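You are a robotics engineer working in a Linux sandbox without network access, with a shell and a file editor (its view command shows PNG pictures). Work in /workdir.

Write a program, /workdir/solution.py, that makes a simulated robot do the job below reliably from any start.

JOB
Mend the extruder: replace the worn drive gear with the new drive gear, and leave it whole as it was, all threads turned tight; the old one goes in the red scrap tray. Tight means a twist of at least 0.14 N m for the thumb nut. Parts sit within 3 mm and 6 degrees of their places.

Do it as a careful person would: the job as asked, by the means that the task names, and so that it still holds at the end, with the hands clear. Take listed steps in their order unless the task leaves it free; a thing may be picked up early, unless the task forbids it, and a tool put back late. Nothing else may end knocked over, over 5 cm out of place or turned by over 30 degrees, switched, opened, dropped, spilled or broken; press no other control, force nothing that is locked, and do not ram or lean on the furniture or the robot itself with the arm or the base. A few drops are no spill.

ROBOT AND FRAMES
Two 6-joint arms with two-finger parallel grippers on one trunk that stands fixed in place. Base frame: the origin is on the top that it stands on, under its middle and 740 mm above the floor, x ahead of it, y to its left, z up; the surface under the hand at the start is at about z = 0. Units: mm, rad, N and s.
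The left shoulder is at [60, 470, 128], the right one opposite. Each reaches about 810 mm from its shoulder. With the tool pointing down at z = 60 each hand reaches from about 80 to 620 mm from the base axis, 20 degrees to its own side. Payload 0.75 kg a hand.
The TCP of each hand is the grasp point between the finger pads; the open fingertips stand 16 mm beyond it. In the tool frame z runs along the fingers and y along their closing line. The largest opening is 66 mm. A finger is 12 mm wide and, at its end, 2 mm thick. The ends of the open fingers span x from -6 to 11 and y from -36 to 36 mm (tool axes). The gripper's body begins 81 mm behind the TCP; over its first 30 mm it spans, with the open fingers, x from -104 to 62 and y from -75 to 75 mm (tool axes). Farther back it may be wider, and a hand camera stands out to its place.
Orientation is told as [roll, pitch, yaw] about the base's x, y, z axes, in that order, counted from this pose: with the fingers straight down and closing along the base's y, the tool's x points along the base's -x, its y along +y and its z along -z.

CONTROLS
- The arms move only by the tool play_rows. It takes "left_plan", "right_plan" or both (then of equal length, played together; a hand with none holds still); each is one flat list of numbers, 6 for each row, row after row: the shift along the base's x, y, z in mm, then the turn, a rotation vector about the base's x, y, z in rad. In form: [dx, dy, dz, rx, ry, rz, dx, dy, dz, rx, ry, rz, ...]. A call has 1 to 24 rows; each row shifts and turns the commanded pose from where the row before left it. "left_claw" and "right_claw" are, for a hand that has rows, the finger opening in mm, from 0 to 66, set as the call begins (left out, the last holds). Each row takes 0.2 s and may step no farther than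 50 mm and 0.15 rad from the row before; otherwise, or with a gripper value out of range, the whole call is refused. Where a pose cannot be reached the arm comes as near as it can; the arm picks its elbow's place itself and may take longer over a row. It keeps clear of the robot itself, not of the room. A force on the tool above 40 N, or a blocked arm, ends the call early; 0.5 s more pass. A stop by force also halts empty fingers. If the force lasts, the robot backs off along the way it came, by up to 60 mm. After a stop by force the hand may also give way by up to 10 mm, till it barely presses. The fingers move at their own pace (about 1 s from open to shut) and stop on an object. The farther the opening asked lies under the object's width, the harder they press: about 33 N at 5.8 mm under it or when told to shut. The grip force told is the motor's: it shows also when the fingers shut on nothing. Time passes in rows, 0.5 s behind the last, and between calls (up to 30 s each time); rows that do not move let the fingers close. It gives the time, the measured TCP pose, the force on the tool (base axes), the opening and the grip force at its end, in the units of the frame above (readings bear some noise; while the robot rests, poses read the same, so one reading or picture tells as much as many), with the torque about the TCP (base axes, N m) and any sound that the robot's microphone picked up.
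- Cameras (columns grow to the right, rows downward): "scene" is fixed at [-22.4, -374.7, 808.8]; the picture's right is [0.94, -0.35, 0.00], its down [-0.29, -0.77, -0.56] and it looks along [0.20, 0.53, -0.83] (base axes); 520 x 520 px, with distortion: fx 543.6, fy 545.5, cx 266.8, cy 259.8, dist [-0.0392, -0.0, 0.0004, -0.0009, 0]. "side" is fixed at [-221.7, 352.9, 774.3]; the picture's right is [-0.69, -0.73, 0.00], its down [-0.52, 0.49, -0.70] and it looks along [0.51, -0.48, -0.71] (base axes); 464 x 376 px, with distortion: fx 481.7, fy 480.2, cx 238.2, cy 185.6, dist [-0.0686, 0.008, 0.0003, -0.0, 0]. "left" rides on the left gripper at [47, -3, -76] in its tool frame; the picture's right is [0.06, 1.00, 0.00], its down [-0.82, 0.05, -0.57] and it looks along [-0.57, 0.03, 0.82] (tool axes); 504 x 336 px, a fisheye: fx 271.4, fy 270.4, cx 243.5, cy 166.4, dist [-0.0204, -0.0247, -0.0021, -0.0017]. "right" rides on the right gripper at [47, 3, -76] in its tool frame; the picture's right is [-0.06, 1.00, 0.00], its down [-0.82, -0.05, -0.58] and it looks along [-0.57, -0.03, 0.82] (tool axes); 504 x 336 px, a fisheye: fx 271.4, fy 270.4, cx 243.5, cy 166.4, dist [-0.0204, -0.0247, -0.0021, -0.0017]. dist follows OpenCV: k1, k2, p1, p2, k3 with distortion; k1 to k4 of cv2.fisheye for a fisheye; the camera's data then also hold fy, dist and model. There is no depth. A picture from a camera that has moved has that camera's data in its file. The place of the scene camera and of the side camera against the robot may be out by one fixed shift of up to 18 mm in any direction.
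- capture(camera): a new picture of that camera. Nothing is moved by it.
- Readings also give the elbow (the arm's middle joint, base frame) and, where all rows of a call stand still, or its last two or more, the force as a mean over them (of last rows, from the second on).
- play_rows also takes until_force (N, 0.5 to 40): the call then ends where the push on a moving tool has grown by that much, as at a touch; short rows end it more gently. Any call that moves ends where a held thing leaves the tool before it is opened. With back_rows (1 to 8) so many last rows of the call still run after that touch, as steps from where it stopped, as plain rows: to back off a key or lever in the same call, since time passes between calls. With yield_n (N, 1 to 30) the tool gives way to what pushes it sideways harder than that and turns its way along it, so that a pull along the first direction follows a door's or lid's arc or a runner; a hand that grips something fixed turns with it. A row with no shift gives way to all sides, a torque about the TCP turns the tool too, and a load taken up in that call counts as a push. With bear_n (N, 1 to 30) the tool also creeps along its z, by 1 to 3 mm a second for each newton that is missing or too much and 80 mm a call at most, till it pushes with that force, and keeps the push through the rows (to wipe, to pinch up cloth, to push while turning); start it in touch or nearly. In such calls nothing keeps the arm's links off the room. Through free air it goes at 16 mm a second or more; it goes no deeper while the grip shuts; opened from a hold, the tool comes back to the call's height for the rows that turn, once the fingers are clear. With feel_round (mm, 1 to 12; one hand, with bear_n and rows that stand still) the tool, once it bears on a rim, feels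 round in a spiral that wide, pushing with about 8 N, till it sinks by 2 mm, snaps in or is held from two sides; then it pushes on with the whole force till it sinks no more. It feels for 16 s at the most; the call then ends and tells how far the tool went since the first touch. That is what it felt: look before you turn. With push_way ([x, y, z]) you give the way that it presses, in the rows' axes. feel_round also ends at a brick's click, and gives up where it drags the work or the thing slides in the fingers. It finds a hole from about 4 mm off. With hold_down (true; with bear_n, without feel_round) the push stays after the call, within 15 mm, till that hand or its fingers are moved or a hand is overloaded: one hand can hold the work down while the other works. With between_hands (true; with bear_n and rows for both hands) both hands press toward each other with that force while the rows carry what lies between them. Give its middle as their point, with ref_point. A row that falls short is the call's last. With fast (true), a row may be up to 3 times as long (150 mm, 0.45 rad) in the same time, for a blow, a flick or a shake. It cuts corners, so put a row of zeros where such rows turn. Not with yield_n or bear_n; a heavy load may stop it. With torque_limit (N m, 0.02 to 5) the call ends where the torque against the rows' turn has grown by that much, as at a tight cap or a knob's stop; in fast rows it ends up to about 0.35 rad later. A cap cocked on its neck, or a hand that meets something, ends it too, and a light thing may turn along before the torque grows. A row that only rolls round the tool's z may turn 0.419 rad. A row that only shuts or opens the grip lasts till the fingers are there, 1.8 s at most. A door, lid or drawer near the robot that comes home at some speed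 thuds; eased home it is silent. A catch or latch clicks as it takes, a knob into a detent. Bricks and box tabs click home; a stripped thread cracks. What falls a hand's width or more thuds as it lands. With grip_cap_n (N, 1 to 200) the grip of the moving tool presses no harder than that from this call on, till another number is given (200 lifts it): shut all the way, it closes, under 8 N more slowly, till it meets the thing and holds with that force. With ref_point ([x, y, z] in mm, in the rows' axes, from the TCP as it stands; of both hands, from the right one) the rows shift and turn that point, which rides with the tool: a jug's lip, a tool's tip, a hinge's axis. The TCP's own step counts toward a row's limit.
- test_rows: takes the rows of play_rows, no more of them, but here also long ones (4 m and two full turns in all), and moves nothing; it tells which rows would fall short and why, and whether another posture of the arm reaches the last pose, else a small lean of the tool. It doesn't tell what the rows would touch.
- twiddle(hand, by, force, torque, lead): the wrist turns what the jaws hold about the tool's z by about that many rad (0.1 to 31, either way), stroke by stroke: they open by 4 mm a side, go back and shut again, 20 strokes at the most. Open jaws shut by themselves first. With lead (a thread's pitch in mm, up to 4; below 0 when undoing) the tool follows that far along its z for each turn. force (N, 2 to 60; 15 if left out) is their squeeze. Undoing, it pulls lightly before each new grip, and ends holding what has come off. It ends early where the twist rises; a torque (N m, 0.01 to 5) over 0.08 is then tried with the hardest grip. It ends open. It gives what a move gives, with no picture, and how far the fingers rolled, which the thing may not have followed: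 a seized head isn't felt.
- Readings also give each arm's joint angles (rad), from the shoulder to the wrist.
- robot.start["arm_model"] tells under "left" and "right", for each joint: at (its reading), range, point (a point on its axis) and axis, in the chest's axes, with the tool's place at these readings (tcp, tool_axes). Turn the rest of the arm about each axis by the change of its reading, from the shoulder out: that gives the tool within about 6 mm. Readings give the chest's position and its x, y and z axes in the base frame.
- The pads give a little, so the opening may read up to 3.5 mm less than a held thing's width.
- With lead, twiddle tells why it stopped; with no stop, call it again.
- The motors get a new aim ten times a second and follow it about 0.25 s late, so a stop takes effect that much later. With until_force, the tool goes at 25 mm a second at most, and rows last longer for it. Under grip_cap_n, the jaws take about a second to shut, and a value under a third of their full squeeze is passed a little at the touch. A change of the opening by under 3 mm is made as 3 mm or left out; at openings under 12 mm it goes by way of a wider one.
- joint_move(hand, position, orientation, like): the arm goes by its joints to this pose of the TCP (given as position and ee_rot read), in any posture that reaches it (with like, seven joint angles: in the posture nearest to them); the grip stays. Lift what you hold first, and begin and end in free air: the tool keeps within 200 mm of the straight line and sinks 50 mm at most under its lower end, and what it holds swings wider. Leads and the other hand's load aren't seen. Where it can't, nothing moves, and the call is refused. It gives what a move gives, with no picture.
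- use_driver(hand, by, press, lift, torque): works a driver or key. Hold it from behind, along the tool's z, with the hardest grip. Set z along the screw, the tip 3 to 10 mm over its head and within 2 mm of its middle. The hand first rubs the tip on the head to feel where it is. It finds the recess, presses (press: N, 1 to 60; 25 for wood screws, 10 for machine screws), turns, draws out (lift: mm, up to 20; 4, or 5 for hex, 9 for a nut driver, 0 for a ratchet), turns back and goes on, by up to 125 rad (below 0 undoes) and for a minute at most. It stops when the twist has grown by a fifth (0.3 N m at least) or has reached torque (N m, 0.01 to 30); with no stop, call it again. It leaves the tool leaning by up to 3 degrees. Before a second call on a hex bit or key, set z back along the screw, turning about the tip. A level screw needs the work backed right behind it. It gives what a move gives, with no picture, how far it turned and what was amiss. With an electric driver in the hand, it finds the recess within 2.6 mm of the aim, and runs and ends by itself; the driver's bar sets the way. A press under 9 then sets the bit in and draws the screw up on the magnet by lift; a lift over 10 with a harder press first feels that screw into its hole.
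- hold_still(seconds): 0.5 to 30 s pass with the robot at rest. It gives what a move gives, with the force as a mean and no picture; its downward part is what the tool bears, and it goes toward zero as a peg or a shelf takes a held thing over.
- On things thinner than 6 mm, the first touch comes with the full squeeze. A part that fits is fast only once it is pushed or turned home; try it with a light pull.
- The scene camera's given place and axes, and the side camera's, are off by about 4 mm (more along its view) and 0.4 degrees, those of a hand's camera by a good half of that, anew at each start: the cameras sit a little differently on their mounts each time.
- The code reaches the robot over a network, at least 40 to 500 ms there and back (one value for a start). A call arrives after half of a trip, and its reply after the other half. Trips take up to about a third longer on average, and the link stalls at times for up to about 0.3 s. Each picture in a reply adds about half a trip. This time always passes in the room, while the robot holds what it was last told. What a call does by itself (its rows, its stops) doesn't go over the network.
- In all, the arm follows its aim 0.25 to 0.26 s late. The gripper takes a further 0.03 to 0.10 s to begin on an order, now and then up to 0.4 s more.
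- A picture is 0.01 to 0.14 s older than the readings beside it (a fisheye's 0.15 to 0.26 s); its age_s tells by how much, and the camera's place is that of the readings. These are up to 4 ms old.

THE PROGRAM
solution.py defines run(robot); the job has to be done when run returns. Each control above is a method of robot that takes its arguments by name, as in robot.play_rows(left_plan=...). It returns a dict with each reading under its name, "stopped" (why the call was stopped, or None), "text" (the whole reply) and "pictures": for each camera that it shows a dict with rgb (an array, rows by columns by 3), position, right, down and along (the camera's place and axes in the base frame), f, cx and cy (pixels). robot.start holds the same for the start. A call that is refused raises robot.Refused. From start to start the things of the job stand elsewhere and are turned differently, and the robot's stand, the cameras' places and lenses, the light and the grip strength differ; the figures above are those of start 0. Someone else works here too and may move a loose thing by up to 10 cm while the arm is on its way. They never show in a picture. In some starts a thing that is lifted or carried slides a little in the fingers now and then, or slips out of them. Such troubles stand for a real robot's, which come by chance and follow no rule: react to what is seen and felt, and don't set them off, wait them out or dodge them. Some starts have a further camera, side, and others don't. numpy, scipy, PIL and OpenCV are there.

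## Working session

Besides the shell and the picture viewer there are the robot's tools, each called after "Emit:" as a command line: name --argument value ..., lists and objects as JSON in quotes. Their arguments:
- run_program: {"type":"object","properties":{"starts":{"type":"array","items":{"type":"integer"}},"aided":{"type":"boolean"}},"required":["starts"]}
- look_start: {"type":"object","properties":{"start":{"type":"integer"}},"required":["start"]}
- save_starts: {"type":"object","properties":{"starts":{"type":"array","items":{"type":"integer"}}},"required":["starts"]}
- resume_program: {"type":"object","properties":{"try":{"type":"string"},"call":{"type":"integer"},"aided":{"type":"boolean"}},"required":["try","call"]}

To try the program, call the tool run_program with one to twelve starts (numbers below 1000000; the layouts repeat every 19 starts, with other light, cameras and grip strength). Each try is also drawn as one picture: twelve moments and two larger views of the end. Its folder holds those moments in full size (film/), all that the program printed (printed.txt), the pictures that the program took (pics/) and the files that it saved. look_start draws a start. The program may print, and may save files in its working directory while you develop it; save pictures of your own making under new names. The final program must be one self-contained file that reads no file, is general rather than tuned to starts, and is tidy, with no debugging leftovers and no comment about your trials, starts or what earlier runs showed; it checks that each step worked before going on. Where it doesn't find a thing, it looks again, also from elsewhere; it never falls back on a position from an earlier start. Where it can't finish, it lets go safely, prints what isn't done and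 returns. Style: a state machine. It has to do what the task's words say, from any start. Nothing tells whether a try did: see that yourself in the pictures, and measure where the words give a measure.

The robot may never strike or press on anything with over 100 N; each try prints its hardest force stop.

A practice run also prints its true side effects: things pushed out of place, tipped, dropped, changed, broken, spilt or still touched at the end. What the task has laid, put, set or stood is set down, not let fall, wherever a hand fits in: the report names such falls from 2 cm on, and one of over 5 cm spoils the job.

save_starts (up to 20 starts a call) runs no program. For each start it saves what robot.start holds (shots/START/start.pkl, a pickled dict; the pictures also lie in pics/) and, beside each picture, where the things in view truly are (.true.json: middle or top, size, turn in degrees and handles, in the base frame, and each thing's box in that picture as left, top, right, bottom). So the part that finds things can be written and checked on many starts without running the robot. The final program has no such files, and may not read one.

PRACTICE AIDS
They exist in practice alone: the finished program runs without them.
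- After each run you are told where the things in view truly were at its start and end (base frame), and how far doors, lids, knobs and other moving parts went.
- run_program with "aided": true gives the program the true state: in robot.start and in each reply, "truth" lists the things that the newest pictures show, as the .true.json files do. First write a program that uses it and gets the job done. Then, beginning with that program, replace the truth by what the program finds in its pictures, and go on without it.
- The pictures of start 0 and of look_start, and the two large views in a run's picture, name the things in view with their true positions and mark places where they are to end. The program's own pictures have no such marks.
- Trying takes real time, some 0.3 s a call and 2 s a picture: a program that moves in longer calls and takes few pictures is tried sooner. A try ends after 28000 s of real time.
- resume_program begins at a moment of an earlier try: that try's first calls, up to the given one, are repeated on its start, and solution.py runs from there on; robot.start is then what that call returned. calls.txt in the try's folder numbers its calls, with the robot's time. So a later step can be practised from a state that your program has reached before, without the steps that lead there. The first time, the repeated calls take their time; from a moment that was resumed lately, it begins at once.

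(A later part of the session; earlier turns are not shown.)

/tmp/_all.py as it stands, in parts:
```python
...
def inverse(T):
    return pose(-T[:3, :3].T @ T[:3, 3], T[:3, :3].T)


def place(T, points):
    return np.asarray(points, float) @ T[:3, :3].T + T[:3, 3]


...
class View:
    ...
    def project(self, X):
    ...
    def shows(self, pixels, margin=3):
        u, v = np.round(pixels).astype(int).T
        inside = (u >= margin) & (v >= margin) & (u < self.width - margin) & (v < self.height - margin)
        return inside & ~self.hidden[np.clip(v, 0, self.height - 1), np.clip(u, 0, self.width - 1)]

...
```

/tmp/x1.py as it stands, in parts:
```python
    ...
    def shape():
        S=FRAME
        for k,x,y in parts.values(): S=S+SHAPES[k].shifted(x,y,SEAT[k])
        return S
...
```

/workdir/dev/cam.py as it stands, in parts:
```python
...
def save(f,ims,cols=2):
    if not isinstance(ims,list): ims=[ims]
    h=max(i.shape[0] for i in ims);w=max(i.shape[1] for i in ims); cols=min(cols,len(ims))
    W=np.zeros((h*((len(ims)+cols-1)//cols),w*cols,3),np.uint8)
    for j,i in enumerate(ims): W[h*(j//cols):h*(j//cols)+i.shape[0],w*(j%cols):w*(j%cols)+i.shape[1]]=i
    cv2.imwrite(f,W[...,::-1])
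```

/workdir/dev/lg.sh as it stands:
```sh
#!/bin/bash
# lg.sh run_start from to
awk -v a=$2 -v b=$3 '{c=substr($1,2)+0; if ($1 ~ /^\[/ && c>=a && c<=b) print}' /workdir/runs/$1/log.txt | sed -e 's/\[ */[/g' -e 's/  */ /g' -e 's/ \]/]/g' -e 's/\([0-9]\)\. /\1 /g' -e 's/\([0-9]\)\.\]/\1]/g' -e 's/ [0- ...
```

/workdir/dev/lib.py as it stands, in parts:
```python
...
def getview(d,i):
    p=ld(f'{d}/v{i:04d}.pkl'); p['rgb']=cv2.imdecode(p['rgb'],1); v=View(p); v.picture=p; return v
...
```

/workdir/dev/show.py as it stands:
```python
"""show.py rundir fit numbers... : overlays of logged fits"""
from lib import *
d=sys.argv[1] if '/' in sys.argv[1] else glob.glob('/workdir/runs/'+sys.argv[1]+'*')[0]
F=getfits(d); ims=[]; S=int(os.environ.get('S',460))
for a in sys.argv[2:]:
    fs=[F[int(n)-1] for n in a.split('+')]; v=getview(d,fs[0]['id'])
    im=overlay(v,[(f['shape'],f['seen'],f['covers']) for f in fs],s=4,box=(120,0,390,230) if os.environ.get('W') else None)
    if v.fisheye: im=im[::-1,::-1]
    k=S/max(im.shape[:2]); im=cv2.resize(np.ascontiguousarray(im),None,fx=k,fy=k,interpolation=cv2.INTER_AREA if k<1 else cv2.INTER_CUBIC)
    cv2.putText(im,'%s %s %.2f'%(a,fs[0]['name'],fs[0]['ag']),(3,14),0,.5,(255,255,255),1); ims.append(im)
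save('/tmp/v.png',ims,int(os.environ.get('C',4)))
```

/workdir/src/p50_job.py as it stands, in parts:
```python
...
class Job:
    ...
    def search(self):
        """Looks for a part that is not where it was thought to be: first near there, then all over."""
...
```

```bash
cd /workdir; S=450 C=4 python3 dev/show.py 015_start9 132+134 132 143+141; cp /tmp/v.png /tmp/v1.png; S=450 python3 dev/show.py 015_start3 67+69 67 61;  python3 - <<'E'
import sys; sys.path.insert(0,'/workdir/dev')
from lib import *
a=cv2.imread('/tmp/v1.png');b=cv2.imread('/tmp/v.png');w=max(a.shape[1],b.shape[1])
cv2.imwrite('/tmp/v.png',np.vstack([np.pad(x,((0,0),(0,w-x.shape[1]),(0,0))) for x in(a,b)]))
for d,ids in (('runs/015_start9',(747,756,766,775)),('runs/015_start3',(451,455,458,476,479))):
  for i in ids:
    try: v=getview(d,i)
    except Exception: continue
    print(i,[(t['name'],t['centre'],t['tilt']) for t in v.picture['truth'] if t['name'] in('spacer','new drive gear') and t['centre'][2]>30])
E
```

```text
747 [('new drive gear', [255.0, -70.0, 40.0], 0), ('spacer', [278.0, -88.0, 101.0], 1)]
756 [('new drive gear', [255.0, -70.0, 40.0], 0), ('spacer', [275.0, -88.0, 103.0], 0)]
766 [('new drive gear', [255.0, -70.0, 40.0], 0), ('spacer', [277.0, -86.0, 104.0], 0)]
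775 [('new drive gear', [255.0, -70.0, 40.0], 0), ('spacer', [276.0, -89.0, 105.0], 1)]
451 [('new drive gear', [154.0, 81.0, 122.0], 0)]
455 [('new drive gear', [156.0, 81.0, 72.0], 1)]
458 [('new drive gear', [154.0, 80.0, 62.0], 1)]
```

View /tmp/v.png

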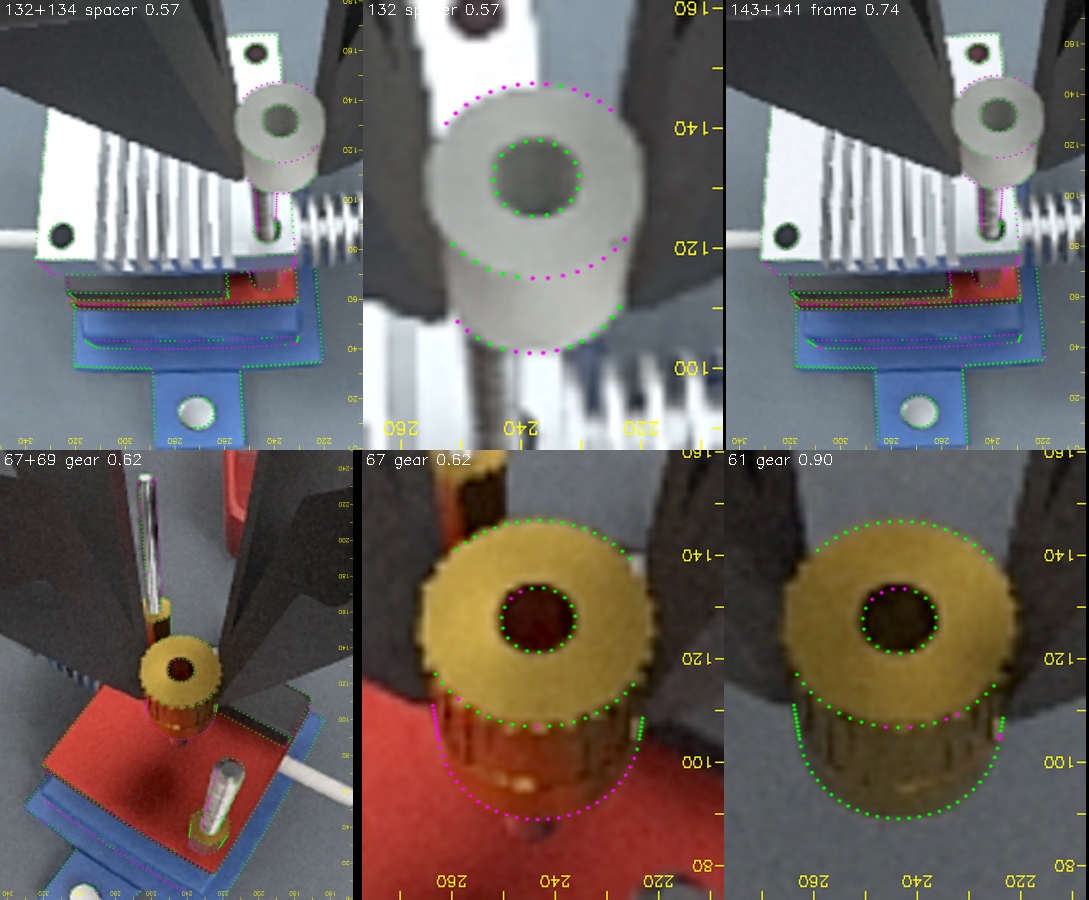

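```bash
cd /workdir; W=135 dev/lg.sh 015_start7 858 887 | grep -v "relax"; echo; W=135 dev/lg.sh 015_start12 806 843 | grep -v "relax\|settle"
```

```text
858 move l settle [238.4 99.6 105.9] miss [0.3 1.2 -0 0.4 0.2 0.2] F [1.3 -1.3 0.5] op 36.4
859 move l settle [238.4 99.6 105.9] miss [-0.7 -1.1 -0.4 -0.1 0 -0.3] F [-1.1 1.3 0.2] op 36.4
860 grip 0 -> 20.9 33.5 F [-1.6 2.3 0.4]
861 move l screw_on [239.2 101.2 104.3] miss [-0.1 0 -1.9 0 0 0] F [0.2 -1.3 9.1] op 20.9
862 roll 5.52 got 5.50 {'pace': 0.3, 'torque_limit': 0.12} at [238.9 100.6 105.1] F [-0.2 -2.4 9.1] M [0.06 0.15 0.05] op 20.5
864 grip 36.1 -> 36.7 0.1 F [-1.3 2.4 -1.1]
865 roll -5.49 got -5.47 {} at [239.6 102.5 102.8] F [1.1 1 -0.6] M [-0.04 0.04 -0.02] op 36.7
867 fit 143 frame ag 0.62 n 380 moved [0.4 -0.2 -0 0 -0.1 0.2]
868 move l settle [238.4 99.6 105.2] miss [0.6 -0.6 0.1 -0.5 -0.1 0.4] F [1.6 -3 0.1] op 36.7
869 grip 0 -> 20.2 32.5 F [3.1 -4.7 0.7]
870 move l screw_on [239.4 99.8 103.1] miss [-0 -0.1 -2 0.3 0.1 0.1] F [0.9 -0.8 8.9] op 20.2
871 roll 5.50 got 5.48 {'pace': 0.3, 'torque_limit': 0.12} at [240.7 99.1 104] F [-0.5 -1.1 7.5] M [-0.07 0.01 0.02] op 19.4
873 grip 36.1 -> 36.4 0.0 F [-0.5 2.1 0]
874 roll -5.49 got -5.46 {} at [217.5 83.6 103.8] F [-4.9 -12.8 -6.9] M [-0.04 0.27 -0.3] op 35.6
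876 fit 144 frame ag 0.72 n 1249 moved [-0 0.4 0.2 -0.1 -0 0]
877 move l settle [238.5 99.6 105.2] miss [19.7 15.2 1.1 1.8 -0.9 2.5] F [-1.6 -17.7 -3.3] op 36.0
878 move l settle [238.5 99.6 105.2] miss [19.2 15.2 0.9 1.8 -0.8 2.3] F [-1.2 -23.5 -11.7] op 36.4
879 move l settle [238.5 99.6 105.2] miss [18.7 15.2 0.8 1.8 -0.7 2.3] F [-2 -26 -10.6] op 36.4
880 grip 0 -> 0.0 24.3 F [-6.3 -8.3 1]
880 TROUBLE screw_on Trouble the fingers did not close on the thumb nut
880 STATE recover ('thumb nut', 'fitted')
882 grip 30.1 -> 28.1 0.1 F [-10.9 -2.9 2.1]
883 move l recover [210.2 101.3 138] miss [-7.2 -10.3 -3 -1.7 0.7 -1] F [-0.4 -0.5 -1.7] op 29.9
885 STATE screw_on ('thumb nut', 'fitted')
887 move l travel [238.5 99.6 133.2] miss [-8.9 -16.9 6.2 -2.2 -0.7 -1.6] F [-0.7 -0.7 1.5] op 36.0
887 TROUBLE screw_on Trouble the left arm did not get where it was sent
887 STATE recover ('thumb nut', 'fitted')

809 grip 0 -> 19.4 33.0 F [-2.6 -3.2 -0.3]
810 move r screw_on [223.9 -38.9 101.3] miss [0 0.2 -2 -0.3 0.1 -0] F [1 2.1 9.6] op 19.4
811 roll 5.49 got 5.47 {'pace': 0.3, 'torque_limit': 0.12} at [223.8 -39 102] F [0.8 -0.7 8.5] M [0.03 0.08 0.12] op 19.4
813 grip 36.1 -> 36.4 0.0 F [-1.1 -1.6 -0.3]
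814 roll -5.48 got -5.45 {} at [242.9 -39.6 99.9] F [10.7 12.2 -9.1] M [-0.3 -0.41 -0.47] op 36.8
816 fit 127 frame ag 0.64 n 888 moved [0.4 0.7 0.7 -0.1 0.1 -0.2]
820 STOPPED stopped in row 1 (right hand): the force on the tool passed its limit at 48 N (the readings are from after the stop); the c
820 grip 0 -> 34.1 1.0 F [1.7 2.3 0.4]
820 TROUBLE screw_on Trouble the fingers did not close on the thumb nut
820 STATE recover ('thumb nut', 'fitted')
823 grip 30.1 -> 29.6 0.0 F [1.1 2.2 -0.3]
824 move r recover [226.8 -37.4 138] miss [15.7 2.2 -12.8 0.2 -0.7 -1.7] F [0.6 -1.3 -1.1] op 29.6
825 STATE screw_on ('thumb nut', 'fitted')
827 move r travel [225 -39 133.2] miss [15.1 4.9 3 2 -1.3 -2] F [1.1 0.4 0.8] op 35.6
829 fit 128 frame ag 0.71 n 958 moved [1.2 -2 0.7 0.2 0.4 -0.6]
830 move r reach_for_nut [225.2 -38.8 110.2] miss [15.9 4.6 -5.9 1.5 -1 -1.6] F [-5.3 -7.4 15.6] op 34.7
831 roll -2.36 got -2.34 {} at [230.6 -44.9 116.2] F [4.2 -0.8 9.9] M [0.2 0.01 -0.08] op 35.2
833 fit 129 frame ag 0.73 n 921 moved [0.2 0.5 -0.3 0.1 0.1 -0.2]
837 grip 0 -> 0.0 25.8 F [4.7 -10.1 23.6]
837 TROUBLE screw_on Trouble the fingers did not close on the thumb nut
837 STATE recover ('thumb nut', 'fitted')
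840 grip 30.1 -> 29.8 0.0 F [1.1 1.7 7.1]
841 move r recover [218.8 -26.2 138] miss [13.5 -6.3 8 -0.2 -1.2 -1.1] F [0.5 -0.6 -1.2] op 30.0
841 STATE screw_on ('thumb nut', 'fitted')
843 move r travel [225.2 -38.7 133.2] miss [12.3 -7.1 17 0.5 -1.5 -1.1] F [-0.3 0.9 4.6] op 35.9
843 TROUBLE screw_on Trouble the right arm did not get where it was sent
843 STATE recover ('thumb nut', 'fitted')
```

```bash
cd /workdir; export W=130; dev/lg.sh 015_start2 1066 1078 | grep -v "relax"; echo; dev/lg.sh 015_start2 728 733; echo;  dev/lg.sh 015_start1 283 304 | grep -v "move\|fit "; echo; dev/lg.sh 015_start1 748 775 | grep -v "relax\|fit "; echo; dev/lg.sh 015_start5 914 935 | grep -v "move\|fit "; echo;  dev/lg.sh 015_start6 287 300 | grep -v "move\|fit "; grep -h "TEXT" runs/015*/log.txt | cut -c1-170 | head
```

```text
1066 grip 0 -> 19.3 32.8 F [1.2 -4.9 -1.2]
1067 move l screw_on [277 -41.9 102.7] miss [-0 -0 -2 0.4 0 -0.1] F [1.7 -3.7 4.1] op 19.3
1068 STOPPED stopped in row 14 (left hand): the torque grew by the amount asked; the commanded pose is now the measured one
1068 roll 5.50 got 3.75 {'pace': 0.3, 'torque_limit': 0.12} at [277.1 -43.4 104.4] F [-0.1 3.3 -0.1] M [-0.29 -0.09 -0.17] op 19.6
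1069 roll 0.07 got 0.04 {} at [277.1 -43.4 104.4] F [-0.4 -1.1 0.4] M [-0.06 -0.37 0.18] op 19.6
1070 roll 0.07 got 0.07 {} at [277.1 -43.5 104.4] F [-2.7 5.5 -0.3] M [-0.14 -0.38 0.22] op 19.6
1071 roll 0.07 got 0.07 {} at [277.1 -43.4 104.3] F [0 0.5 0.8] M [0.02 -0.28 0.22] op 19.6
1072 grip 36.1 -> 36.4 0.0 F [-0.7 2.1 0.4]
1074 move l screw_on [277.9 -42.1 130.6] miss [-0.2 1.2 10.2 -0.5 -0.7 1.1] F [-1.7 4.8 -1.4] op 36.4
1076 fit 169 frame ag 0.80 n 885 moved [-1 -0.2 -0.8 0.1 -0.1 -0.1]
1076 fit 170 nut ag 0.74 n 112 moved [0 0 -0.4 -0 0.1 0.1]
1076 STATE pick_up ('thumb nut', 'loose')
1076 TROUBLE pick_up Trouble a pose is out of the left arm's reach
1076 STATE recover ('thumb nut', 'loose')
1078 grip 30.1 -> 30.5 0.0 F [1 -4.9 0.8]
1078 TROUBLE recover Trouble a pose is out of the left arm's reach
1078 STATE recover ('thumb nut', 'loose')

728 move l feel [278.3 -43.9 107.5] miss [-0.5 -0.6 -0.4 -0.1 0.1 -0.1] F [0.4 0.5 1] op 10.6
729 move l feel [278.3 -43.9 105.5] miss [0 -0.7 1.2 -0.2 -0 0] F [1.8 -4.8 0.7] op 10.6
730 move l feel [278.3 -43.9 103.6] miss [0.1 -1 0.5 -0.2 -0.1 -0] F [2.5 -3.3 1.2] op 10.6
731 move l feel [278.3 -43.9 100.3] miss [0 -0.6 0.3 -0.2 -0.1 -0] F [2.2 -4.1 1] op 10.6
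732 move l feel [278.3 -43.9 97.6] miss [0 -0.6 -2.3 -0.2 -0.1 -0] F [1 -1.1 0] op 10.6
733 move l feel [278.3 -43.9 94.8] miss [-0.5 0.4 -4.5 0.2 0 -0] F [1.2 -4.8 0.3] op 10.6
733 TROUBLE fit Trouble the spacer does not go all the way down
733 STATE recover ('spacer', 'held')

285 hold fan [3.1 0.1 11.5] lean 0.0
286 STOPPED stopped in row 10 (left hand): the held thing left the tool; the commanded pose is now the measured one
286 TROUBLE set_down Trouble the left arm was stopped: stopped in row 10 (left hand): the held thing left the tool; the commanded 
286 STATE recover ('fan', 'held')
288 grip 58.8 -> 59.2 0.1 F [-0.5 1.8 -1.2]
292 STATE search ('fan', 'lost')
295 spot fan view 295 (array([135.6, 162.3, 6]), array([0., 0., 1])) 0.94
295 STATE lift_off ('spacer', 'fitted')

748 move l feel [277 6.2 112.6] miss [0 -0.3 0.5 -0 0 0] F [2.3 -2 0] op 19.6
749 move l feel [277 6.2 110.6] miss [-0.4 -0.9 2 -0.3 -0.1 -0.1] F [-0.6 0.5 3.1] op 19.6
750 move l feel [277 6.2 108.6] miss [-0.3 -1 0.1 -0 0 0] F [2.8 -2.6 -1.5] op 19.6
751 move l feel [277 6.2 106.5] miss [-0.4 -1 -1.9 -0 0 0] F [-2.2 5.5 3.6] op 19.6
751 STATE screw_on ('thumb nut', 'fitted')
753 roll -3.18 got -3.17 {} at [276.8 24 108.4] F [-12.2 28 9.7] M [-0.08 0.12 -0.3] op 15.8
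754 STOPPED stopped in row 2 (left hand): the held thing left the tool; the commanded pose is now the measured one
754 TROUBLE screw_on Trouble the left arm was stopped: stopped in row 2 (left hand): the held thing left the tool; the commanded p
754 STATE recover ('thumb nut', 'fitted')
756 grip 30.1 -> 30.0 0.2 F [0.5 -1.3 1.3]
757 move l recover [281.4 28.5 138] miss [-0.2 1.1 -10.4 1.2 0.7 -0] F [-0.5 0.4 -2] op 30.0
759 STATE screw_on ('thumb nut', 'fitted')
761 move l travel [277 7.9 136.1] miss [2.1 0.2 0.8 0.1 0.2 0] F [-1.8 3.2 0] op 36.0
764 move l reach_for_nut [277 7.9 113.1] miss [2.8 -2.6 2 -0.4 -0.3 0.1] F [-0.4 -0.3 1.7] op 36.0
765 roll -3.18 got -3.16 {} at [273.9 12.4 106.3] F [0.7 0.1 0.1] M [0.04 -0.02 0] op 36.0
768 move l settle [277 7.9 108.1] miss [0.6 -1.6 1.2 -0.6 -0.4 -0] F [-1.2 4 -1.3] op 36.0
769 move l settle [277 7.9 108.1] miss [-0.3 -0.9 1.1 -0.2 0 -0] F [1.4 -5.7 -0.4] op 36.0
770 grip 0 -> 19.4 32.8 F [3.7 -5.2 -0.5]
771 move l screw_on [277.6 8.8 105.5] miss [-0.1 -0.1 -2.1 0.2 0 0] F [0.8 -0.1 8.1] op 19.4
772 roll 5.49 got 5.48 {'pace': 0.3, 'torque_limit': 0.12} at [277.8 8.9 106.8] F [-0.1 -1 9.7] M [0.23 -0.04 0.08] op 19.4
774 grip 36.1 -> 36.4 0.0 F [1.8 -4.2 0.6]
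775 roll -5.49 got -5.48 {} at [276.8 8.8 106.9] F [-0.1 -0.5 0.1] M [0.06 -0.02 -0.03] op 36.4

914 grip 0 -> 19.4 32.6 F [1.4 -0.8 6.2]
917 hold thumb nut [-1.8 0.1 10.9] lean -0.1
918 STOPPED stopped in row 8 (left hand): the held thing left the tool; the commanded pose is now the measured one
918 TEXT heard: thud
918 STATE recover ('thumb nut', 'held')
920 grip 30.1 -> 30.0 0.1 F [1.1 -1.6 -1.7]
923 STATE search ('thumb nut', 'lost')
926 spot thumb nut view 926 (array([197.8, 266 , 7.1]), array([0., 0., 1])) 0.95
926 STATE pick_up ('thumb nut', 'loose')

289 hold fan [3.7 -0 11.6] lean 0.5
289 STATE set_down ('fan', 'held')
290 STOPPED stopped in row 15 (left hand): the held thing left the tool; the commanded pose is now the measured one
290 TEXT heard: thud
290 TROUBLE set_down Trouble the left arm was stopped: stopped in row 15 (left hand): the held thing left the tool; the commanded 
290 STATE recover ('fan', 'held')
292 grip 58.8 -> 58.4 0.0 F [0.4 0.1 -1.7]
295 STATE search ('fan', 'lost')
298 spot fan view 298 (array([114.9, 212.4, 6.5]), array([0., 0., 1])) 0.98
298 STATE lift_off ('spacer', 'fitted')
[935 1478] TEXT left hand out of reach, approached as far as the arm can: row 3 (row 3: the arm is stretched; short by 3.0 mm and 0.384 rad)
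[938 1485] TEXT left hand out of reach, approached as far as the arm can: row 18 (row 18: joint 6 at its end (1 is at the shoulder); short by 2.0 mm and 0.07 rad)
[939 1486] TEXT left hand out of reach, approached as far as the arm can: row 1 (row 1: joint 6 at its end (1 is at the shoulder); short by 2.0 mm and 0.14 rad)
[940 1488] TEXT left hand out of reach, approached as far as the arm can: row 9 (row 9: joint 6 at its end (1 is at the shoulder); short by 5.0 mm and 0.017 rad)
[944 1494] TEXT left hand out of reach, approached as far as the arm can: row 3 (row 3: joint 6 at its end (1 is at the shoulder); short by 1.0 mm and 0.07 rad)
[918 1254] TEXT heard: thud
[290 404] TEXT heard: thud
```

```bash
cd /workdir; cat > solution.py <<'E'
import numpy as np, cv2
from scipy.spatial.transform import Rotation as Rot
R0=np.diag([-1.,1.,-1.])
def run(robot):
    r=robot.start
    def nut(i):
        rep=robot.capture(camera='left'); cv2.imwrite('e%d.png'%i,np.asarray(rep['pictures']['left']['rgb'])[:200,120:370,::-1][::-1,::-1])
        return [(t['yaw'],t['centre'],t['tilt']) for t in rep['truth'] if 'nut' in t['name'] and t['centre'][2]>50]
    z=(Rot.from_euler('xyz',r['left_ee_rot']).as_matrix()@R0)[:,2]
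    print(nut(0))
    for i,a in enumerate([-0.39]*8):
        r=robot.play_rows(left_plan=[0,0,0]+[float(x) for x in z*a])
        print(r['left_position'],r['left_contact_force'],r['left_moment'][2],r['left_opening'],nut(i+1),r['stopped'] or '')
E
```

```text
(no output)
```

Emit:
resume_program --try "015_start1" --call 752 --aided true

```text
start 1: the program ran to its end; ended at 1264 s after 17 calls; force stops 0; side effects: ex nut0 is still touched; picture: runs/016_start1/film.png
truly, at the start (base frame, mm): new drive gear middle [339.0, 45.0, 9.0], turned -137.0 degrees; heat sink middle [255.0, 30.0, 58.0], turned -90.0 degrees; spacer middle [275.0, 10.0, 69.0], turned -90.0 degrees; spacer middle [235.0, 50.0, 69.0], turned -90.0 degrees; cooling fan middle [255.0, 30.0, 80.0], turned -90.0 degrees; thumb nut middle [275.0, 10.0, 93.0], turned -90.0 degrees; thumb nut middle [235.0, 50.0, 93.0], turned -90.0 degrees; red scrap tray top [134.0, -49.0, 4.0], turned -120.0 degrees; extruder leaflet middle [509.0, 111.0, 133.0], turned -80.0 degrees; scrap tray middle [134.0, -49.0, 14.0], turned -120.0 degrees; oil can middle [650.0, -270.0, 93.0], turned -70.0 degrees
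truly, at the end (base frame, mm): new drive gear middle [255.0, 30.0, 40.0], turned -85.0 degrees; heat sink middle [255.0, 29.0, 58.0], turned -90.0 degrees; spacer middle [275.0, 10.0, 70.0], turned -91.0 degrees; spacer middle [235.0, 50.0, 70.0], turned -90.0 degrees; cooling fan middle [255.0, 30.0, 81.0], turned -90.0 degrees; thumb nut middle [275.0, 9.0, 101.0], turned -90.0 degrees; thumb nut middle [192.0, 210.0, 7.0], turned 116.0 degrees; worn drive gear middle [132.0, -51.0, 13.0], turned -72.0 degrees; red scrap tray top [134.0, -49.0, 4.0], turned -120.0 degrees; scrap tray middle [134.0, -49.0, 14.0], turned -120.0 degrees; extruder leaflet middle [509.0, 111.0, 133.0], turned -80.0 degrees
[(112.0, [275.0, 10.0, 97.0], 0)]
[278.2, 12.6, 107.5] [-0.9, 2.0, -4.7] -0.31 20.8 [(113.0, [275.0, 10.0, 97.0], 0)] 
[278.5, 13.2, 107.6] [-1.1, 1.9, -0.7] -0.08 20.8 [(136.0, [275.0, 10.0, 97.0], 1)] 
[278.6, 13.6, 111.3] [-1.6, 3.6, -1.8] -0.04 20.8 [(158.0, [275.0, 10.0, 101.0], 1)] 
[278.7, 13.7, 111.3] [-2.0, 3.8, -0.4] -0.02 20.8 [(-179.0, [274.0, 10.0, 101.0], 2)] 
[278.5, 13.6, 111.4] [-0.7, 3.5, 0.5] -0.02 20.8 [(-157.0, [274.0, 10.0, 101.0], 2)] 
[278.4, 13.3, 111.3] [-1.3, 4.9, -1.2] -0.03 20.8 [(-135.0, [274.0, 9.0, 101.0], 3)] 
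[278.2, 13.4, 111.4] [-1.5, 5.4, -0.6] -0.01 20.8 [(-113.0, [274.0, 9.0, 101.0], 3)] 
[278.2, 13.4, 111.2] [-1.5, 5.1, -0.2] -0.04 20.8 [(-90.0, [275.0, 9.0, 101.0], 3)]
```

```bash
cd /workdir; python3 - <<'E'
import re,glob
import numpy as np
for d in sorted(glob.glob('runs/015_start*')):
    L=open(d+'/log.txt').read().split('\n'); st=None; out=[]; cur=[]
    for i,l in enumerate(L):
        if 'STATE' in l:
            if cur: out.append(cur)
            st=l.split('STATE')[1].split()[0]; cur=[]
        if st=='unscrew' and 'roll -' in l:
            m=re.search(r'roll (\S+) got \S+ \{\} at \[(.*?)\] F \[(.*?)\] M \[(.*?)\] op (\S+)',l)
            F=np.array(m[3].split(),float);M=np.array(m[4].split(),float)
            if float(m[5])<25: cur.append((float(m[1]),np.hypot(*F[:2]),M[2],float(m[5]),float(m[2].split()[2])))
    for c in out: print(d[9:],len(c),'%.1f'%sum(x[0] for x in c),'F',' '.join('%.0f'%x[1] for x in c),'| M',' '.join('%.0f'%(100*x[2]) for x in c[-3:]),'| op',min(x[3] for x in c),'z',[x[4] for x in c[-2:]])
E
dev/lg.sh 015_start4 30 62 | grep -v relax | cut -c1-120
```

```text
start1 7 -38.4 F 2 2 1 1 6 2 1 | M -8 -6 -2 | op 19.6 z [110.3, 109.9]
start1 7 -38.4 F 5 1 7 1 6 1 4 | M -3 -5 -1 | op 19.2 z [110.5, 110.5]
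start10 7 -38.5 F 0 1 2 4 0 2 3 | M -3 -6 0 | op 19.4 z [110.2, 111.0]
start10 7 -38.5 F 4 3 1 1 4 1 4 | M -7 -6 -6 | op 19.4 z [109.0, 108.5]
start11 7 -38.5 F 4 2 1 1 5 0 3 | M -7 -5 -2 | op 20.4 z [108.5, 109.3]
start11 7 -38.4 F 3 2 1 5 4 4 5 | M -4 -3 -4 | op 20.6 z [109.6, 110.6]
start12 7 -38.4 F 3 2 1 2 0 3 1 | M -4 -6 -8 | op 19.3 z [108.6, 109.0]
start12 7 -38.4 F 5 1 7 6 1 7 2 | M -6 -3 -2 | op 19.4 z [107.3, 109.8]
start2 7 -38.5 F 4 5 6 4 5 1 2 | M -7 -5 -4 | op 19.9 z [109.7, 109.8]
start2 7 -38.5 F 2 5 2 0 4 3 1 | M -7 -5 -7 | op 19.3 z [110.4, 111.1]
start3 7 -38.5 F 5 1 0 4 4 1 2 | M -4 -3 -2 | op 19.4 z [109.5, 109.5]
start3 7 -38.5 F 1 2 2 2 1 6 1 | M -6 -6 -3 | op 19.4 z [108.6, 110.0]
start4 7 -38.4 F 0 1 3 2 0 1 1 | M -6 -4 -3 | op 20.1 z [110.1, 110.7]
start4 7 -38.4 F 1 2 6 1 1 1 1 | M -4 -3 -4 | op 19.4 z [109.6, 109.1]
start5 7 -38.5 F 1 6 1 1 1 4 1 | M -3 -5 -3 | op 19.7 z [109.8, 109.5]
start5 7 -38.5 F 4 4 6 2 3 1 4 | M -6 -3 -2 | op 19.7 z [109.6, 109.6]
start6 7 -38.4 F 2 2 3 1 5 2 0 | M -1 -5 -2 | op 19.5 z [108.1, 108.5]
start6 7 -38.5 F 3 1 2 5 5 3 2 | M -3 -7 -2 | op 19.5 z [108.4, 110.9]
start7 7 -38.5 F 4 1 1 2 1 1 1 | M -4 -6 -4 | op 19.4 z [110.5, 110.1]
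start7 7 -38.5 F 4 5 4 1 7 4 2 | M -4 -8 0 | op 19.4 z [109.6, 110.6]
start8 10 -38.9 F 1 4 2 5 6 4 1 4 5 3 | M -8 -2 -4 | op 19.4 z [109.0, 110.5]
start8 7 -38.4 F 1 4 4 2 2 1 1 | M -5 -3 -4 | op 19.4 z [109.9, 108.4]
start9 7 -38.5 F 2 1 2 3 6 2 2 | M -7 -7 -3 | op 19.4 z [108.7, 111.8]
start9 7 -38.4 F 1 1 4 3 1 4 2 | M 0 -3 1 | op 20.2 z [110.3, 112.8]
30 move l travel [210 125 200] miss [-0 0.2 0.5 -0.1 -0.1 0.2] F [1 -2.8 0.9] op 66.0
32 spot new gear view 32 None 0.00
33 move l travel [210 230 200] miss [0.4 -0.1 -1 0 0.1 0] F [0.6 -1.9 0.9] op 66.0
35 spot new gear view 35 (array([309.3, 192.7, 8.3]), array([0., 0., 1])) 0.99
36 move l travel [210 335 200] miss [-0.5 0.2 -0 0 -0.1 -0.2] F [0.9 -1.8 1.1] op 66.0
38 spot new gear view 38 (array([316.1, 191.3, 8.1]), array([0., 0., 1])) 0.98
39 move l travel [230 330 230] miss [0.1 0.8 0.2 0.1 0.4 0.1] F [-1.8 -0.1 -1.9] op 66.0
40 move r travel [207.3 -29 200] miss [-0.1 -0.1 1.3 0.4 -0 0.1] F [0.4 -4.3 -1.5] op 66.0
42 fit 5 frame ag 0.86 n 1187 moved [12.5 5.6 -1.8 -1.4 0.2 2.3]
43 move r travel [202.3 18.8 170] miss [0.9 0.1 0.6 -0 0.1 -0.2] F [-0.9 -4.3 -1.8] op 66.0
45 fit 6 frame ag 0.86 n 1163 moved [-1.7 0.8 -0 -0.3 -0.1 -0.1]
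46 move r travel [210 -20 200] miss [-0.6 0.3 1.7 0.3 -0.1 0.3] F [1.5 4 1.2] op 66.0
48 spot new gear view 48 (array([301.1, 187.8, 8.2]), array([0., 0., 1])) 1.00
49 move r travel [210 -125 200] miss [2.1 -0.7 -0.3 -0.1 -0 -0.2] F [0.9 3 1.2] op 66.0
51 spot new gear view 51 (array([296.9, 184.7, 10.5]), array([0., 0., 1])) 0.95
52 move r travel [210 -230 200] miss [-0.4 -1.3 -0.7 -0.2 0.2 0.1] F [0.2 2.3 -0.2] op 66.0
54 spot new gear view 54 (array([295.4, 191 , 6.8]), array([0.19, 0.98, 0])) 0.91
55 move r travel [210 -335 200] miss [0.2 0.3 -0.7 -0.1 -0.2 -0.1] F [1.3 2.1 1.2] op 66.0
57 spot new gear view 57 (array([290.2, 176.2, 8.6]), array([-0.13, -0.99, 0])) 0.85
57 STATE unscrew ('thumb nut', 'fitted')
58 move r travel [230 -330 230] miss [-0.5 0.2 -1 -0.3 0.1 0.1] F [-2 -1 -1.4] op 66.0
59 move l travel [181.2 97.9 133.2] miss [0.3 -0.8 0.5 -0.1 -0.1 -0] F [-0.5 -1.6 1.4] op 36.0
61 fit 7 frame ag 0.80 n 924 moved [-1.6 -0.9 -1.1 0.1 -0.1 0.1]
62 move l reach_for_nut [181.9 98.4 110.2] miss [-0.1 -1.1 0.7 -0.1 -0.1 0.3] F [1.4 0.3 0.9] op 36.0
```

```bash
cd /workdir; cat > solution.py <<'E'
import numpy as np, cv2
def run(robot):
    def st():
        rep=robot.capture(camera='right')
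        return [(t['centre'],t['tilt']) for t in rep['truth'] if 'spacer' in t['name'] and t['centre'][2]>50]
    r=robot.start; print(r['t'],r['right_position'],st())
    r=robot.play_rows(right_plan=[0]*6*4,bear_n=5,feel_round=4)
    print(r['t'],r['right_position'],r['right_contact_force'],r['right_opening'],st(),r['stopped']); print([l for l in r['text'].split('\n') if not l.startswith(('left','right_','chest','t:'))])
    r=robot.hold_still(seconds=1); print(r['right_position'],r['right_contact_force'])
E
```

```text
(no output)
```

Emit:
resume_program --try "015_start9" --call 748 --aided true

```text
start 9: the program ran to its end; ended at 1022 s after 4 calls; force stops 0; side effects: ex spacer0 is still touched; picture: runs/017_start9/film.png
truly, at the start (base frame, mm): new drive gear middle [323.0, -27.0, 9.0], turned -42.0 degrees; heat sink middle [255.0, -70.0, 58.0], turned -90.0 degrees; spacer middle [275.0, -90.0, 69.0], turned -90.0 degrees; cooling fan middle [255.0, -70.0, 80.0], turned -90.0 degrees; thumb nut middle [275.0, -90.0, 93.0], turned -90.0 degrees; thumb nut middle [235.0, -50.0, 93.0], turned -90.0 degrees; red scrap tray top [136.0, -236.0, 4.0], turned -110.0 degrees; scrap tray middle [136.0, -236.0, 14.0], turned -110.0 degrees; extruder leaflet middle [496.0, 20.0, 133.0], turned -84.0 degrees
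truly, at the end (base frame, mm): new drive gear middle [255.0, -70.0, 40.0], turned 95.0 degrees; heat sink middle [256.0, -70.0, 58.0], turned -90.0 degrees; spacer middle [275.0, -89.0, 70.0], turned -114.0 degrees; spacer middle [207.0, -329.0, 6.0], turned -86.0 degrees; cooling fan middle [305.0, -256.0, 6.0], turned -90.0 degrees; thumb nut middle [221.0, -269.0, 7.0], turned -171.0 degrees; thumb nut middle [233.0, -220.0, 7.0], turned 159.0 degrees; worn drive gear middle [136.0, -233.0, 13.0], turned -54.0 degrees; red scrap tray top [136.0, -236.0, 4.0], turned -110.0 degrees; scrap tray middle [136.0, -236.0, 14.0], turned -110.0 degrees; extruder leaflet middle [496.0, 20.0, 133.0], turned -84.0 degrees
1007.8 [275.1, -80.4, 116.3] [([277.0, -87.0, 103.0], 0)]
1019.9 [272.4, -82.0, 83.4] [0.7, 0.2, 4.7] 10.1 [([275.0, -89.0, 70.0], 1)] stopped in row 4 (right hand): it sank and bears again, or is held from two sides; the commanded pose is now the measured one
["right joints allow a turn about the tool's z of: [3.491, -2.443]", 'the right tool went since the first touch: [-1.9, -2.0, -31.0]', 'stopped in row 4 (right hand): it sank and bears again, or is held from two sides; the commanded pose is now the measured one']
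[272.4, -82.0, 83.4] [0.4, -0.6, 2.7]
```

```bash
cd /workdir; python3 - <<'E'
import sys; sys.path.insert(0,'/workdir/dev')
from lib import *
ims=[]
for d in ('runs/012_start10','runs/012_start29','runs/015_start10'):
    c=[]
    for f in sorted(glob.glob(d+'/v*.pkl')):
        v=getview(d,int(f[-8:-4]))
        g=[t for t in (v.picture.get('truth') or []) if t['name']=='new drive gear']
        if not g: continue
        X=place(inverse(v.told),g[0]['centre']); px=v.project(X)[0]
        if v.shows(px[None],20)[0]: c.append((np.linalg.norm(X),f,v,px,g[0]))
    c.sort(key=lambda x:x[0])
    for dist,f,v,px,g in c[:2]:
        gold=cv2.GaussianBlur(v.colours['gold']*(1-v.colours['orange']),(0,0),3); u,w=px.astype(int)
        m=np.zeros_like(gold); m[max(0,w-30):w+30,max(0,u-30):u+30]=1; w,u=np.unravel_index((gold*m).argmax(),gold.shape)
        r=int(271*22/dist); im=v.rgb[max(0,w-r):w+r,max(0,u-r):u+r][::-1,::-1]
        im=cv2.resize((255*(im/255)**.7).astype('uint8'),(300,300),interpolation=cv2.INTER_CUBIC); cv2.putText(im,'%d mm'%dist,(3,14),0,.5,(255,255,255),1); ims.append(im)
    print(g)
from PIL import Image
f=sorted(glob.glob('runs/015_start8/film/*')); print(f[:14])
s=[cv2.resize(np.array(Image.open(x).convert('RGB')),(600,600)) for x in (f[2],f[4],f[7])]
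save('/tmp/v.png',[np.vstack([np.hstack(ims),np.hstack(s)])],1)
E
```

```text
{'name': 'new drive gear', 'centre': [230.0, 148.0, 7.0], 'size': [16.0, 16.0, 18.0], 'yaw': -119.0, 'tilt': 90, 'foot_top_z': [-3.0, 18.0]}
{'name': 'new drive gear', 'centre': [230.0, 148.0, 7.0], 'size': [16.0, 16.0, 18.0], 'yaw': -119.0, 'tilt': 90, 'foot_top_z': [-3.0, 18.0]}
{'name': 'new drive gear', 'centre': [230.0, 148.0, 7.0], 'size': [16.0, 16.0, 18.0], 'yaw': -119.0, 'tilt': 90, 'foot_top_z': [-3.0, 18.0]}
['runs/015_start8/film/00_0s.png', 'runs/015_start8/film/01_33s.png', 'runs/015_start8/film/02_61s.png', 'runs/015_start8/film/03_99s.png', 'runs/015_start8/film/04_145s.png', 'runs/015_start8/film/05_180s.png', 'runs/015_start8/film/06_251s.png', 'runs/015_start8/film/07_311s.png', 'runs/015_start8/film/08_429s.png', 'runs/015_start8/film/09_592s.png', 'runs/015_start8/film/10_659s.png', 'runs/015_start8/film/11_765s.png']
```

View /tmp/v.png

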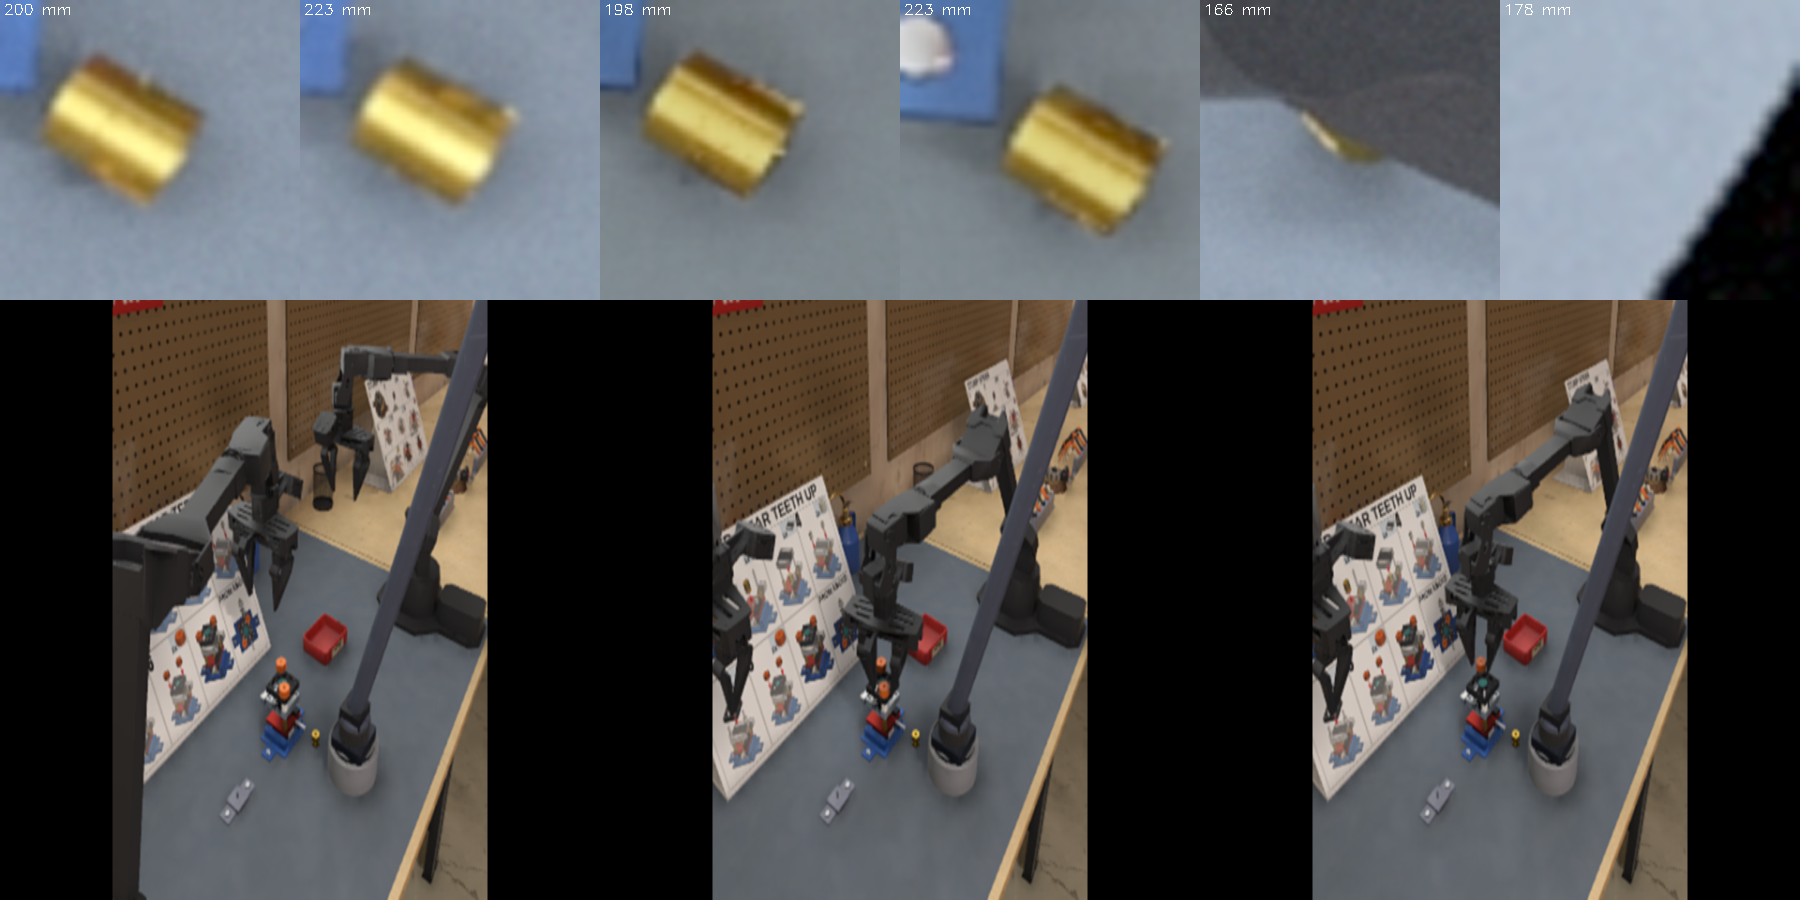

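```bash
cd /workdir; cat > solution.py <<'E'
import numpy as np, cv2
def run(robot):
    def st():
        rep=robot.capture(camera='right')
        return [(t['centre'],t['tilt']) for t in rep['truth'] if 'spacer' in t['name'] and t['centre'][2]>50]
    def p(tag,r): print(tag,r['t'],r['right_position'],r['right_contact_force'],st(),(r['stopped'] or '')[:70],[l[:70] for l in r['text'].split('\n') if not l.startswith(('left','right','chest','t:','stopped'))])
    p('up',robot.play_rows(right_plan=[0,0,10,0,0,0]*3))
    p('b1',robot.play_rows(right_plan=[0]*6*2,bear_n=3,push_way=[0.0,0.0,-1.0]))
    p('b2',robot.play_rows(right_plan=[0]*6*12,bear_n=3,push_way=[0.0,0.0,-1.0]))
    p('still',robot.hold_still(seconds=1))
    p('up10',robot.play_rows(right_plan=[0,0,10,0,0,0]))
    p('up10',robot.play_rows(right_plan=[0,0,10,0,0,0]))
    p('f',robot.play_rows(right_plan=[0]*6*2,bear_n=4,feel_round=4,push_way=[0.0,0.0,-1.0]))
    p('up10',robot.play_rows(right_plan=[0,0,10,0,0,0]))
    p('f',robot.play_rows(right_plan=[0]*6*2,bear_n=4,feel_round=4,push_way=[0.0,0.0,-1.0]))
E
```

```text
(no output)
```

Emit:
resume_program --try "015_start9" --call 748 --aided true

```text
start 9: the program ran to its end; ended at 1040 s after 18 calls; force stops 0; side effects: ex spacer0 is still touched; picture: runs/018_start9/film.png
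truly, at the start (base frame, mm): new drive gear middle [323.0, -27.0, 9.0], turned -42.0 degrees; heat sink middle [255.0, -70.0, 58.0], turned -90.0 degrees; spacer middle [275.0, -90.0, 69.0], turned -90.0 degrees; cooling fan middle [255.0, -70.0, 80.0], turned -90.0 degrees; thumb nut middle [275.0, -90.0, 93.0], turned -90.0 degrees; thumb nut middle [235.0, -50.0, 93.0], turned -90.0 degrees; red scrap tray top [136.0, -236.0, 4.0], turned -110.0 degrees; scrap tray middle [136.0, -236.0, 14.0], turned -110.0 degrees; extruder leaflet middle [496.0, 20.0, 133.0], turned -84.0 degrees
truly, at the end (base frame, mm): heat sink middle [256.0, -69.0, 58.0], turned -90.0 degrees; spacer middle [279.0, -82.0, 70.0], turned -113.0 degrees; spacer middle [207.0, -329.0, 6.0], turned -86.0 degrees; cooling fan middle [305.0, -256.0, 6.0], turned -90.0 degrees; thumb nut middle [221.0, -269.0, 7.0], turned -171.0 degrees; thumb nut middle [233.0, -220.0, 7.0], turned 159.0 degrees; worn drive gear middle [136.0, -233.0, 13.0], turned -54.0 degrees; red scrap tray top [136.0, -236.0, 4.0], turned -110.0 degrees; scrap tray middle [136.0, -236.0, 14.0], turned -110.0 degrees; extruder leaflet middle [496.0, 20.0, 133.0], turned -84.0 degrees
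up 1009.0 [273.3, -82.9, 140.7] [0.4, 0.3, -2.3] [([275.0, -90.0, 127.0], 1)]  []
b1 1010.1 [274.0, -81.2, 141.2] [1.9, 1.6, -0.3] [([276.0, -88.0, 127.0], 1)]  []
b2 1013.3 [274.2, -79.9, 125.8] [0.5, 0.5, 1.5] [([277.0, -87.0, 112.0], 1)]  []
still 1015.1 [274.1, -80.0, 125.5] [0.8, 1.6, 1.0] [([277.0, -87.0, 111.0], 1)]  []
up10 1016.0 [272.3, -83.9, 126.0] [-0.8, -1.6, -1.7] [([274.0, -91.0, 112.0], 1)]  []
up10 1017.0 [272.6, -82.8, 134.1] [-0.4, -0.8, -0.8] [([275.0, -90.0, 120.0], 1)]  []
f 1031.9 [277.3, -78.1, 112.1] [0.6, 0.1, 1.4] [([280.0, -85.0, 98.0], 1)] stopped in row 2 (right hand): it sank and bears again, or is held fro ['the right tool went since the first touch: [3.4, 1.9, -2.6]']
up10 1032.9 [276.3, -80.2, 115.0] [-1.3, -1.7, -2.0] [([279.0, -87.0, 101.0], 0)]  []
f 1040.0 [276.7, -75.6, 83.7] [1.2, 2.2, 2.0] [([279.0, -82.0, 70.0], 2)] stopped in row 2 (right hand): it sank and bears again, or is held fro ['the right tool went since the first touch: [-1.9, -0.9, -18.1]']
```

```bash
cd /workdir; export W=125; dev/lg.sh 015_start10 481 492 | grep -v relax; echo; dev/lg.sh 015_start9 296 302; echo;  dev/lg.sh 015_start1 446 456 | grep -v "fit "
```

```text
481 move l let_down [243.5 -30.7 61] miss [0.1 -1.1 2.2 -0.2 0 -0.1] F [-0.1 0.5 -1.4] op 30.8
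481 STATE pick_up ('worn gear', 'loose')
482 move l travel [244.3 -30.9 123.5] miss [0.3 1.7 1 -0.2 0.2 -0.2] F [-0.4 -0.1 -2.3] op 30.8
484 fit 63 worn ag 0.95 n 133 moved [0.4 0.2 0.9 -0.4 -0.1 -0]
485 move l pick_up [244.8 -31.6 62.9] miss [0.5 -0.1 0.1 0.3 0 0] F [0.1 -0.6 1.2] op 30.8
487 fit 64 worn ag 0.91 n 133 moved [-0.5 -0.2 0.5 -0.8 -0 0]
488 move l pick_up [244.3 -31.7 34.3] miss [-0.2 -2.6 3.4 -0.5 0 0.1] F [-0.1 1.5 0.6] op 30.8
490 fit 65 worn ag 0.83 n 133 moved [-0.2 0.4 0.4 -0.4 0.1 0.1]
491 move l settle [244.1 -32.3 31.2] miss [0.1 0 -0.1 -0.1 -0.2 -0.1] F [-1.8 4.8 -0.5] op 30.8
492 move l pick_up [244.1 -32.3 22.2] miss [-0.3 1.4 -4.1 0.6 -0 -0] F [0.3 -1.5 1.5] op 30.8
492 TROUBLE pick_up Trouble the fingers do not get down beside the worn gear
492 STATE recover ('worn gear', 'loose')

296 move r travel [233.4 -44.8 128] miss [-1.9 -1.1 0.3 -0.2 -0.1 -0.3] F [0 -0.1 0.5] op 26.6
298 fit 35 frame ag 0.82 n 506 moved [-1.4 0.3 -0.2 -0 -0.2 -0]
299 move r lift_off [233.4 -44.7 97.5] miss [0.1 0 -0.7 -0.2 0 0.2] F [0.2 0.7 1.1] op 26.6
301 fit 36 frame ag 0.79 n 464 moved [0.1 0.6 0.2 -0.1 -0.1 -0.2]
302 move r feel [233.3 -44.7 91.4] miss [-0.8 -0.7 -4.6 -0.2 0.2 0] F [0 0.1 0.7] op 26.6
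302 TROUBLE lift_off Trouble the fingers do not get down beside the spacer
302 STATE recover ('spacer', 'fitted')

446 move l travel [354.7 84.6 116.6] miss [-0.3 -0.9 -1.1 -0.3 0.6 -0.1] F [0.4 -1.3 1.1] op 30.8
449 move l pick_up [346.2 57 60.8] miss [1.5 -0.3 1.1 -0.3 -0.2 0.3] F [0 0.2 1.5] op 30.8
452 move l pick_up [344 47.4 35] miss [0.8 -1.7 2.1 -0.3 -0.6 0] F [-1.1 1.1 0.9] op 30.8
455 move l settle [343.4 46.5 32.6] miss [0.3 0.3 -0.1 0.1 0 0] F [0.5 -0.6 -0.3] op 30.8
456 move l pick_up [342.6 43.2 24.3] miss [-2.2 1.8 -3.5 0.8 0.6 -0.3] F [-2.3 2.3 0.9] op 30.8
456 TROUBLE pick_up Trouble the fingers do not get down beside the new gear
456 STATE recover ('new gear', 'loose')
```

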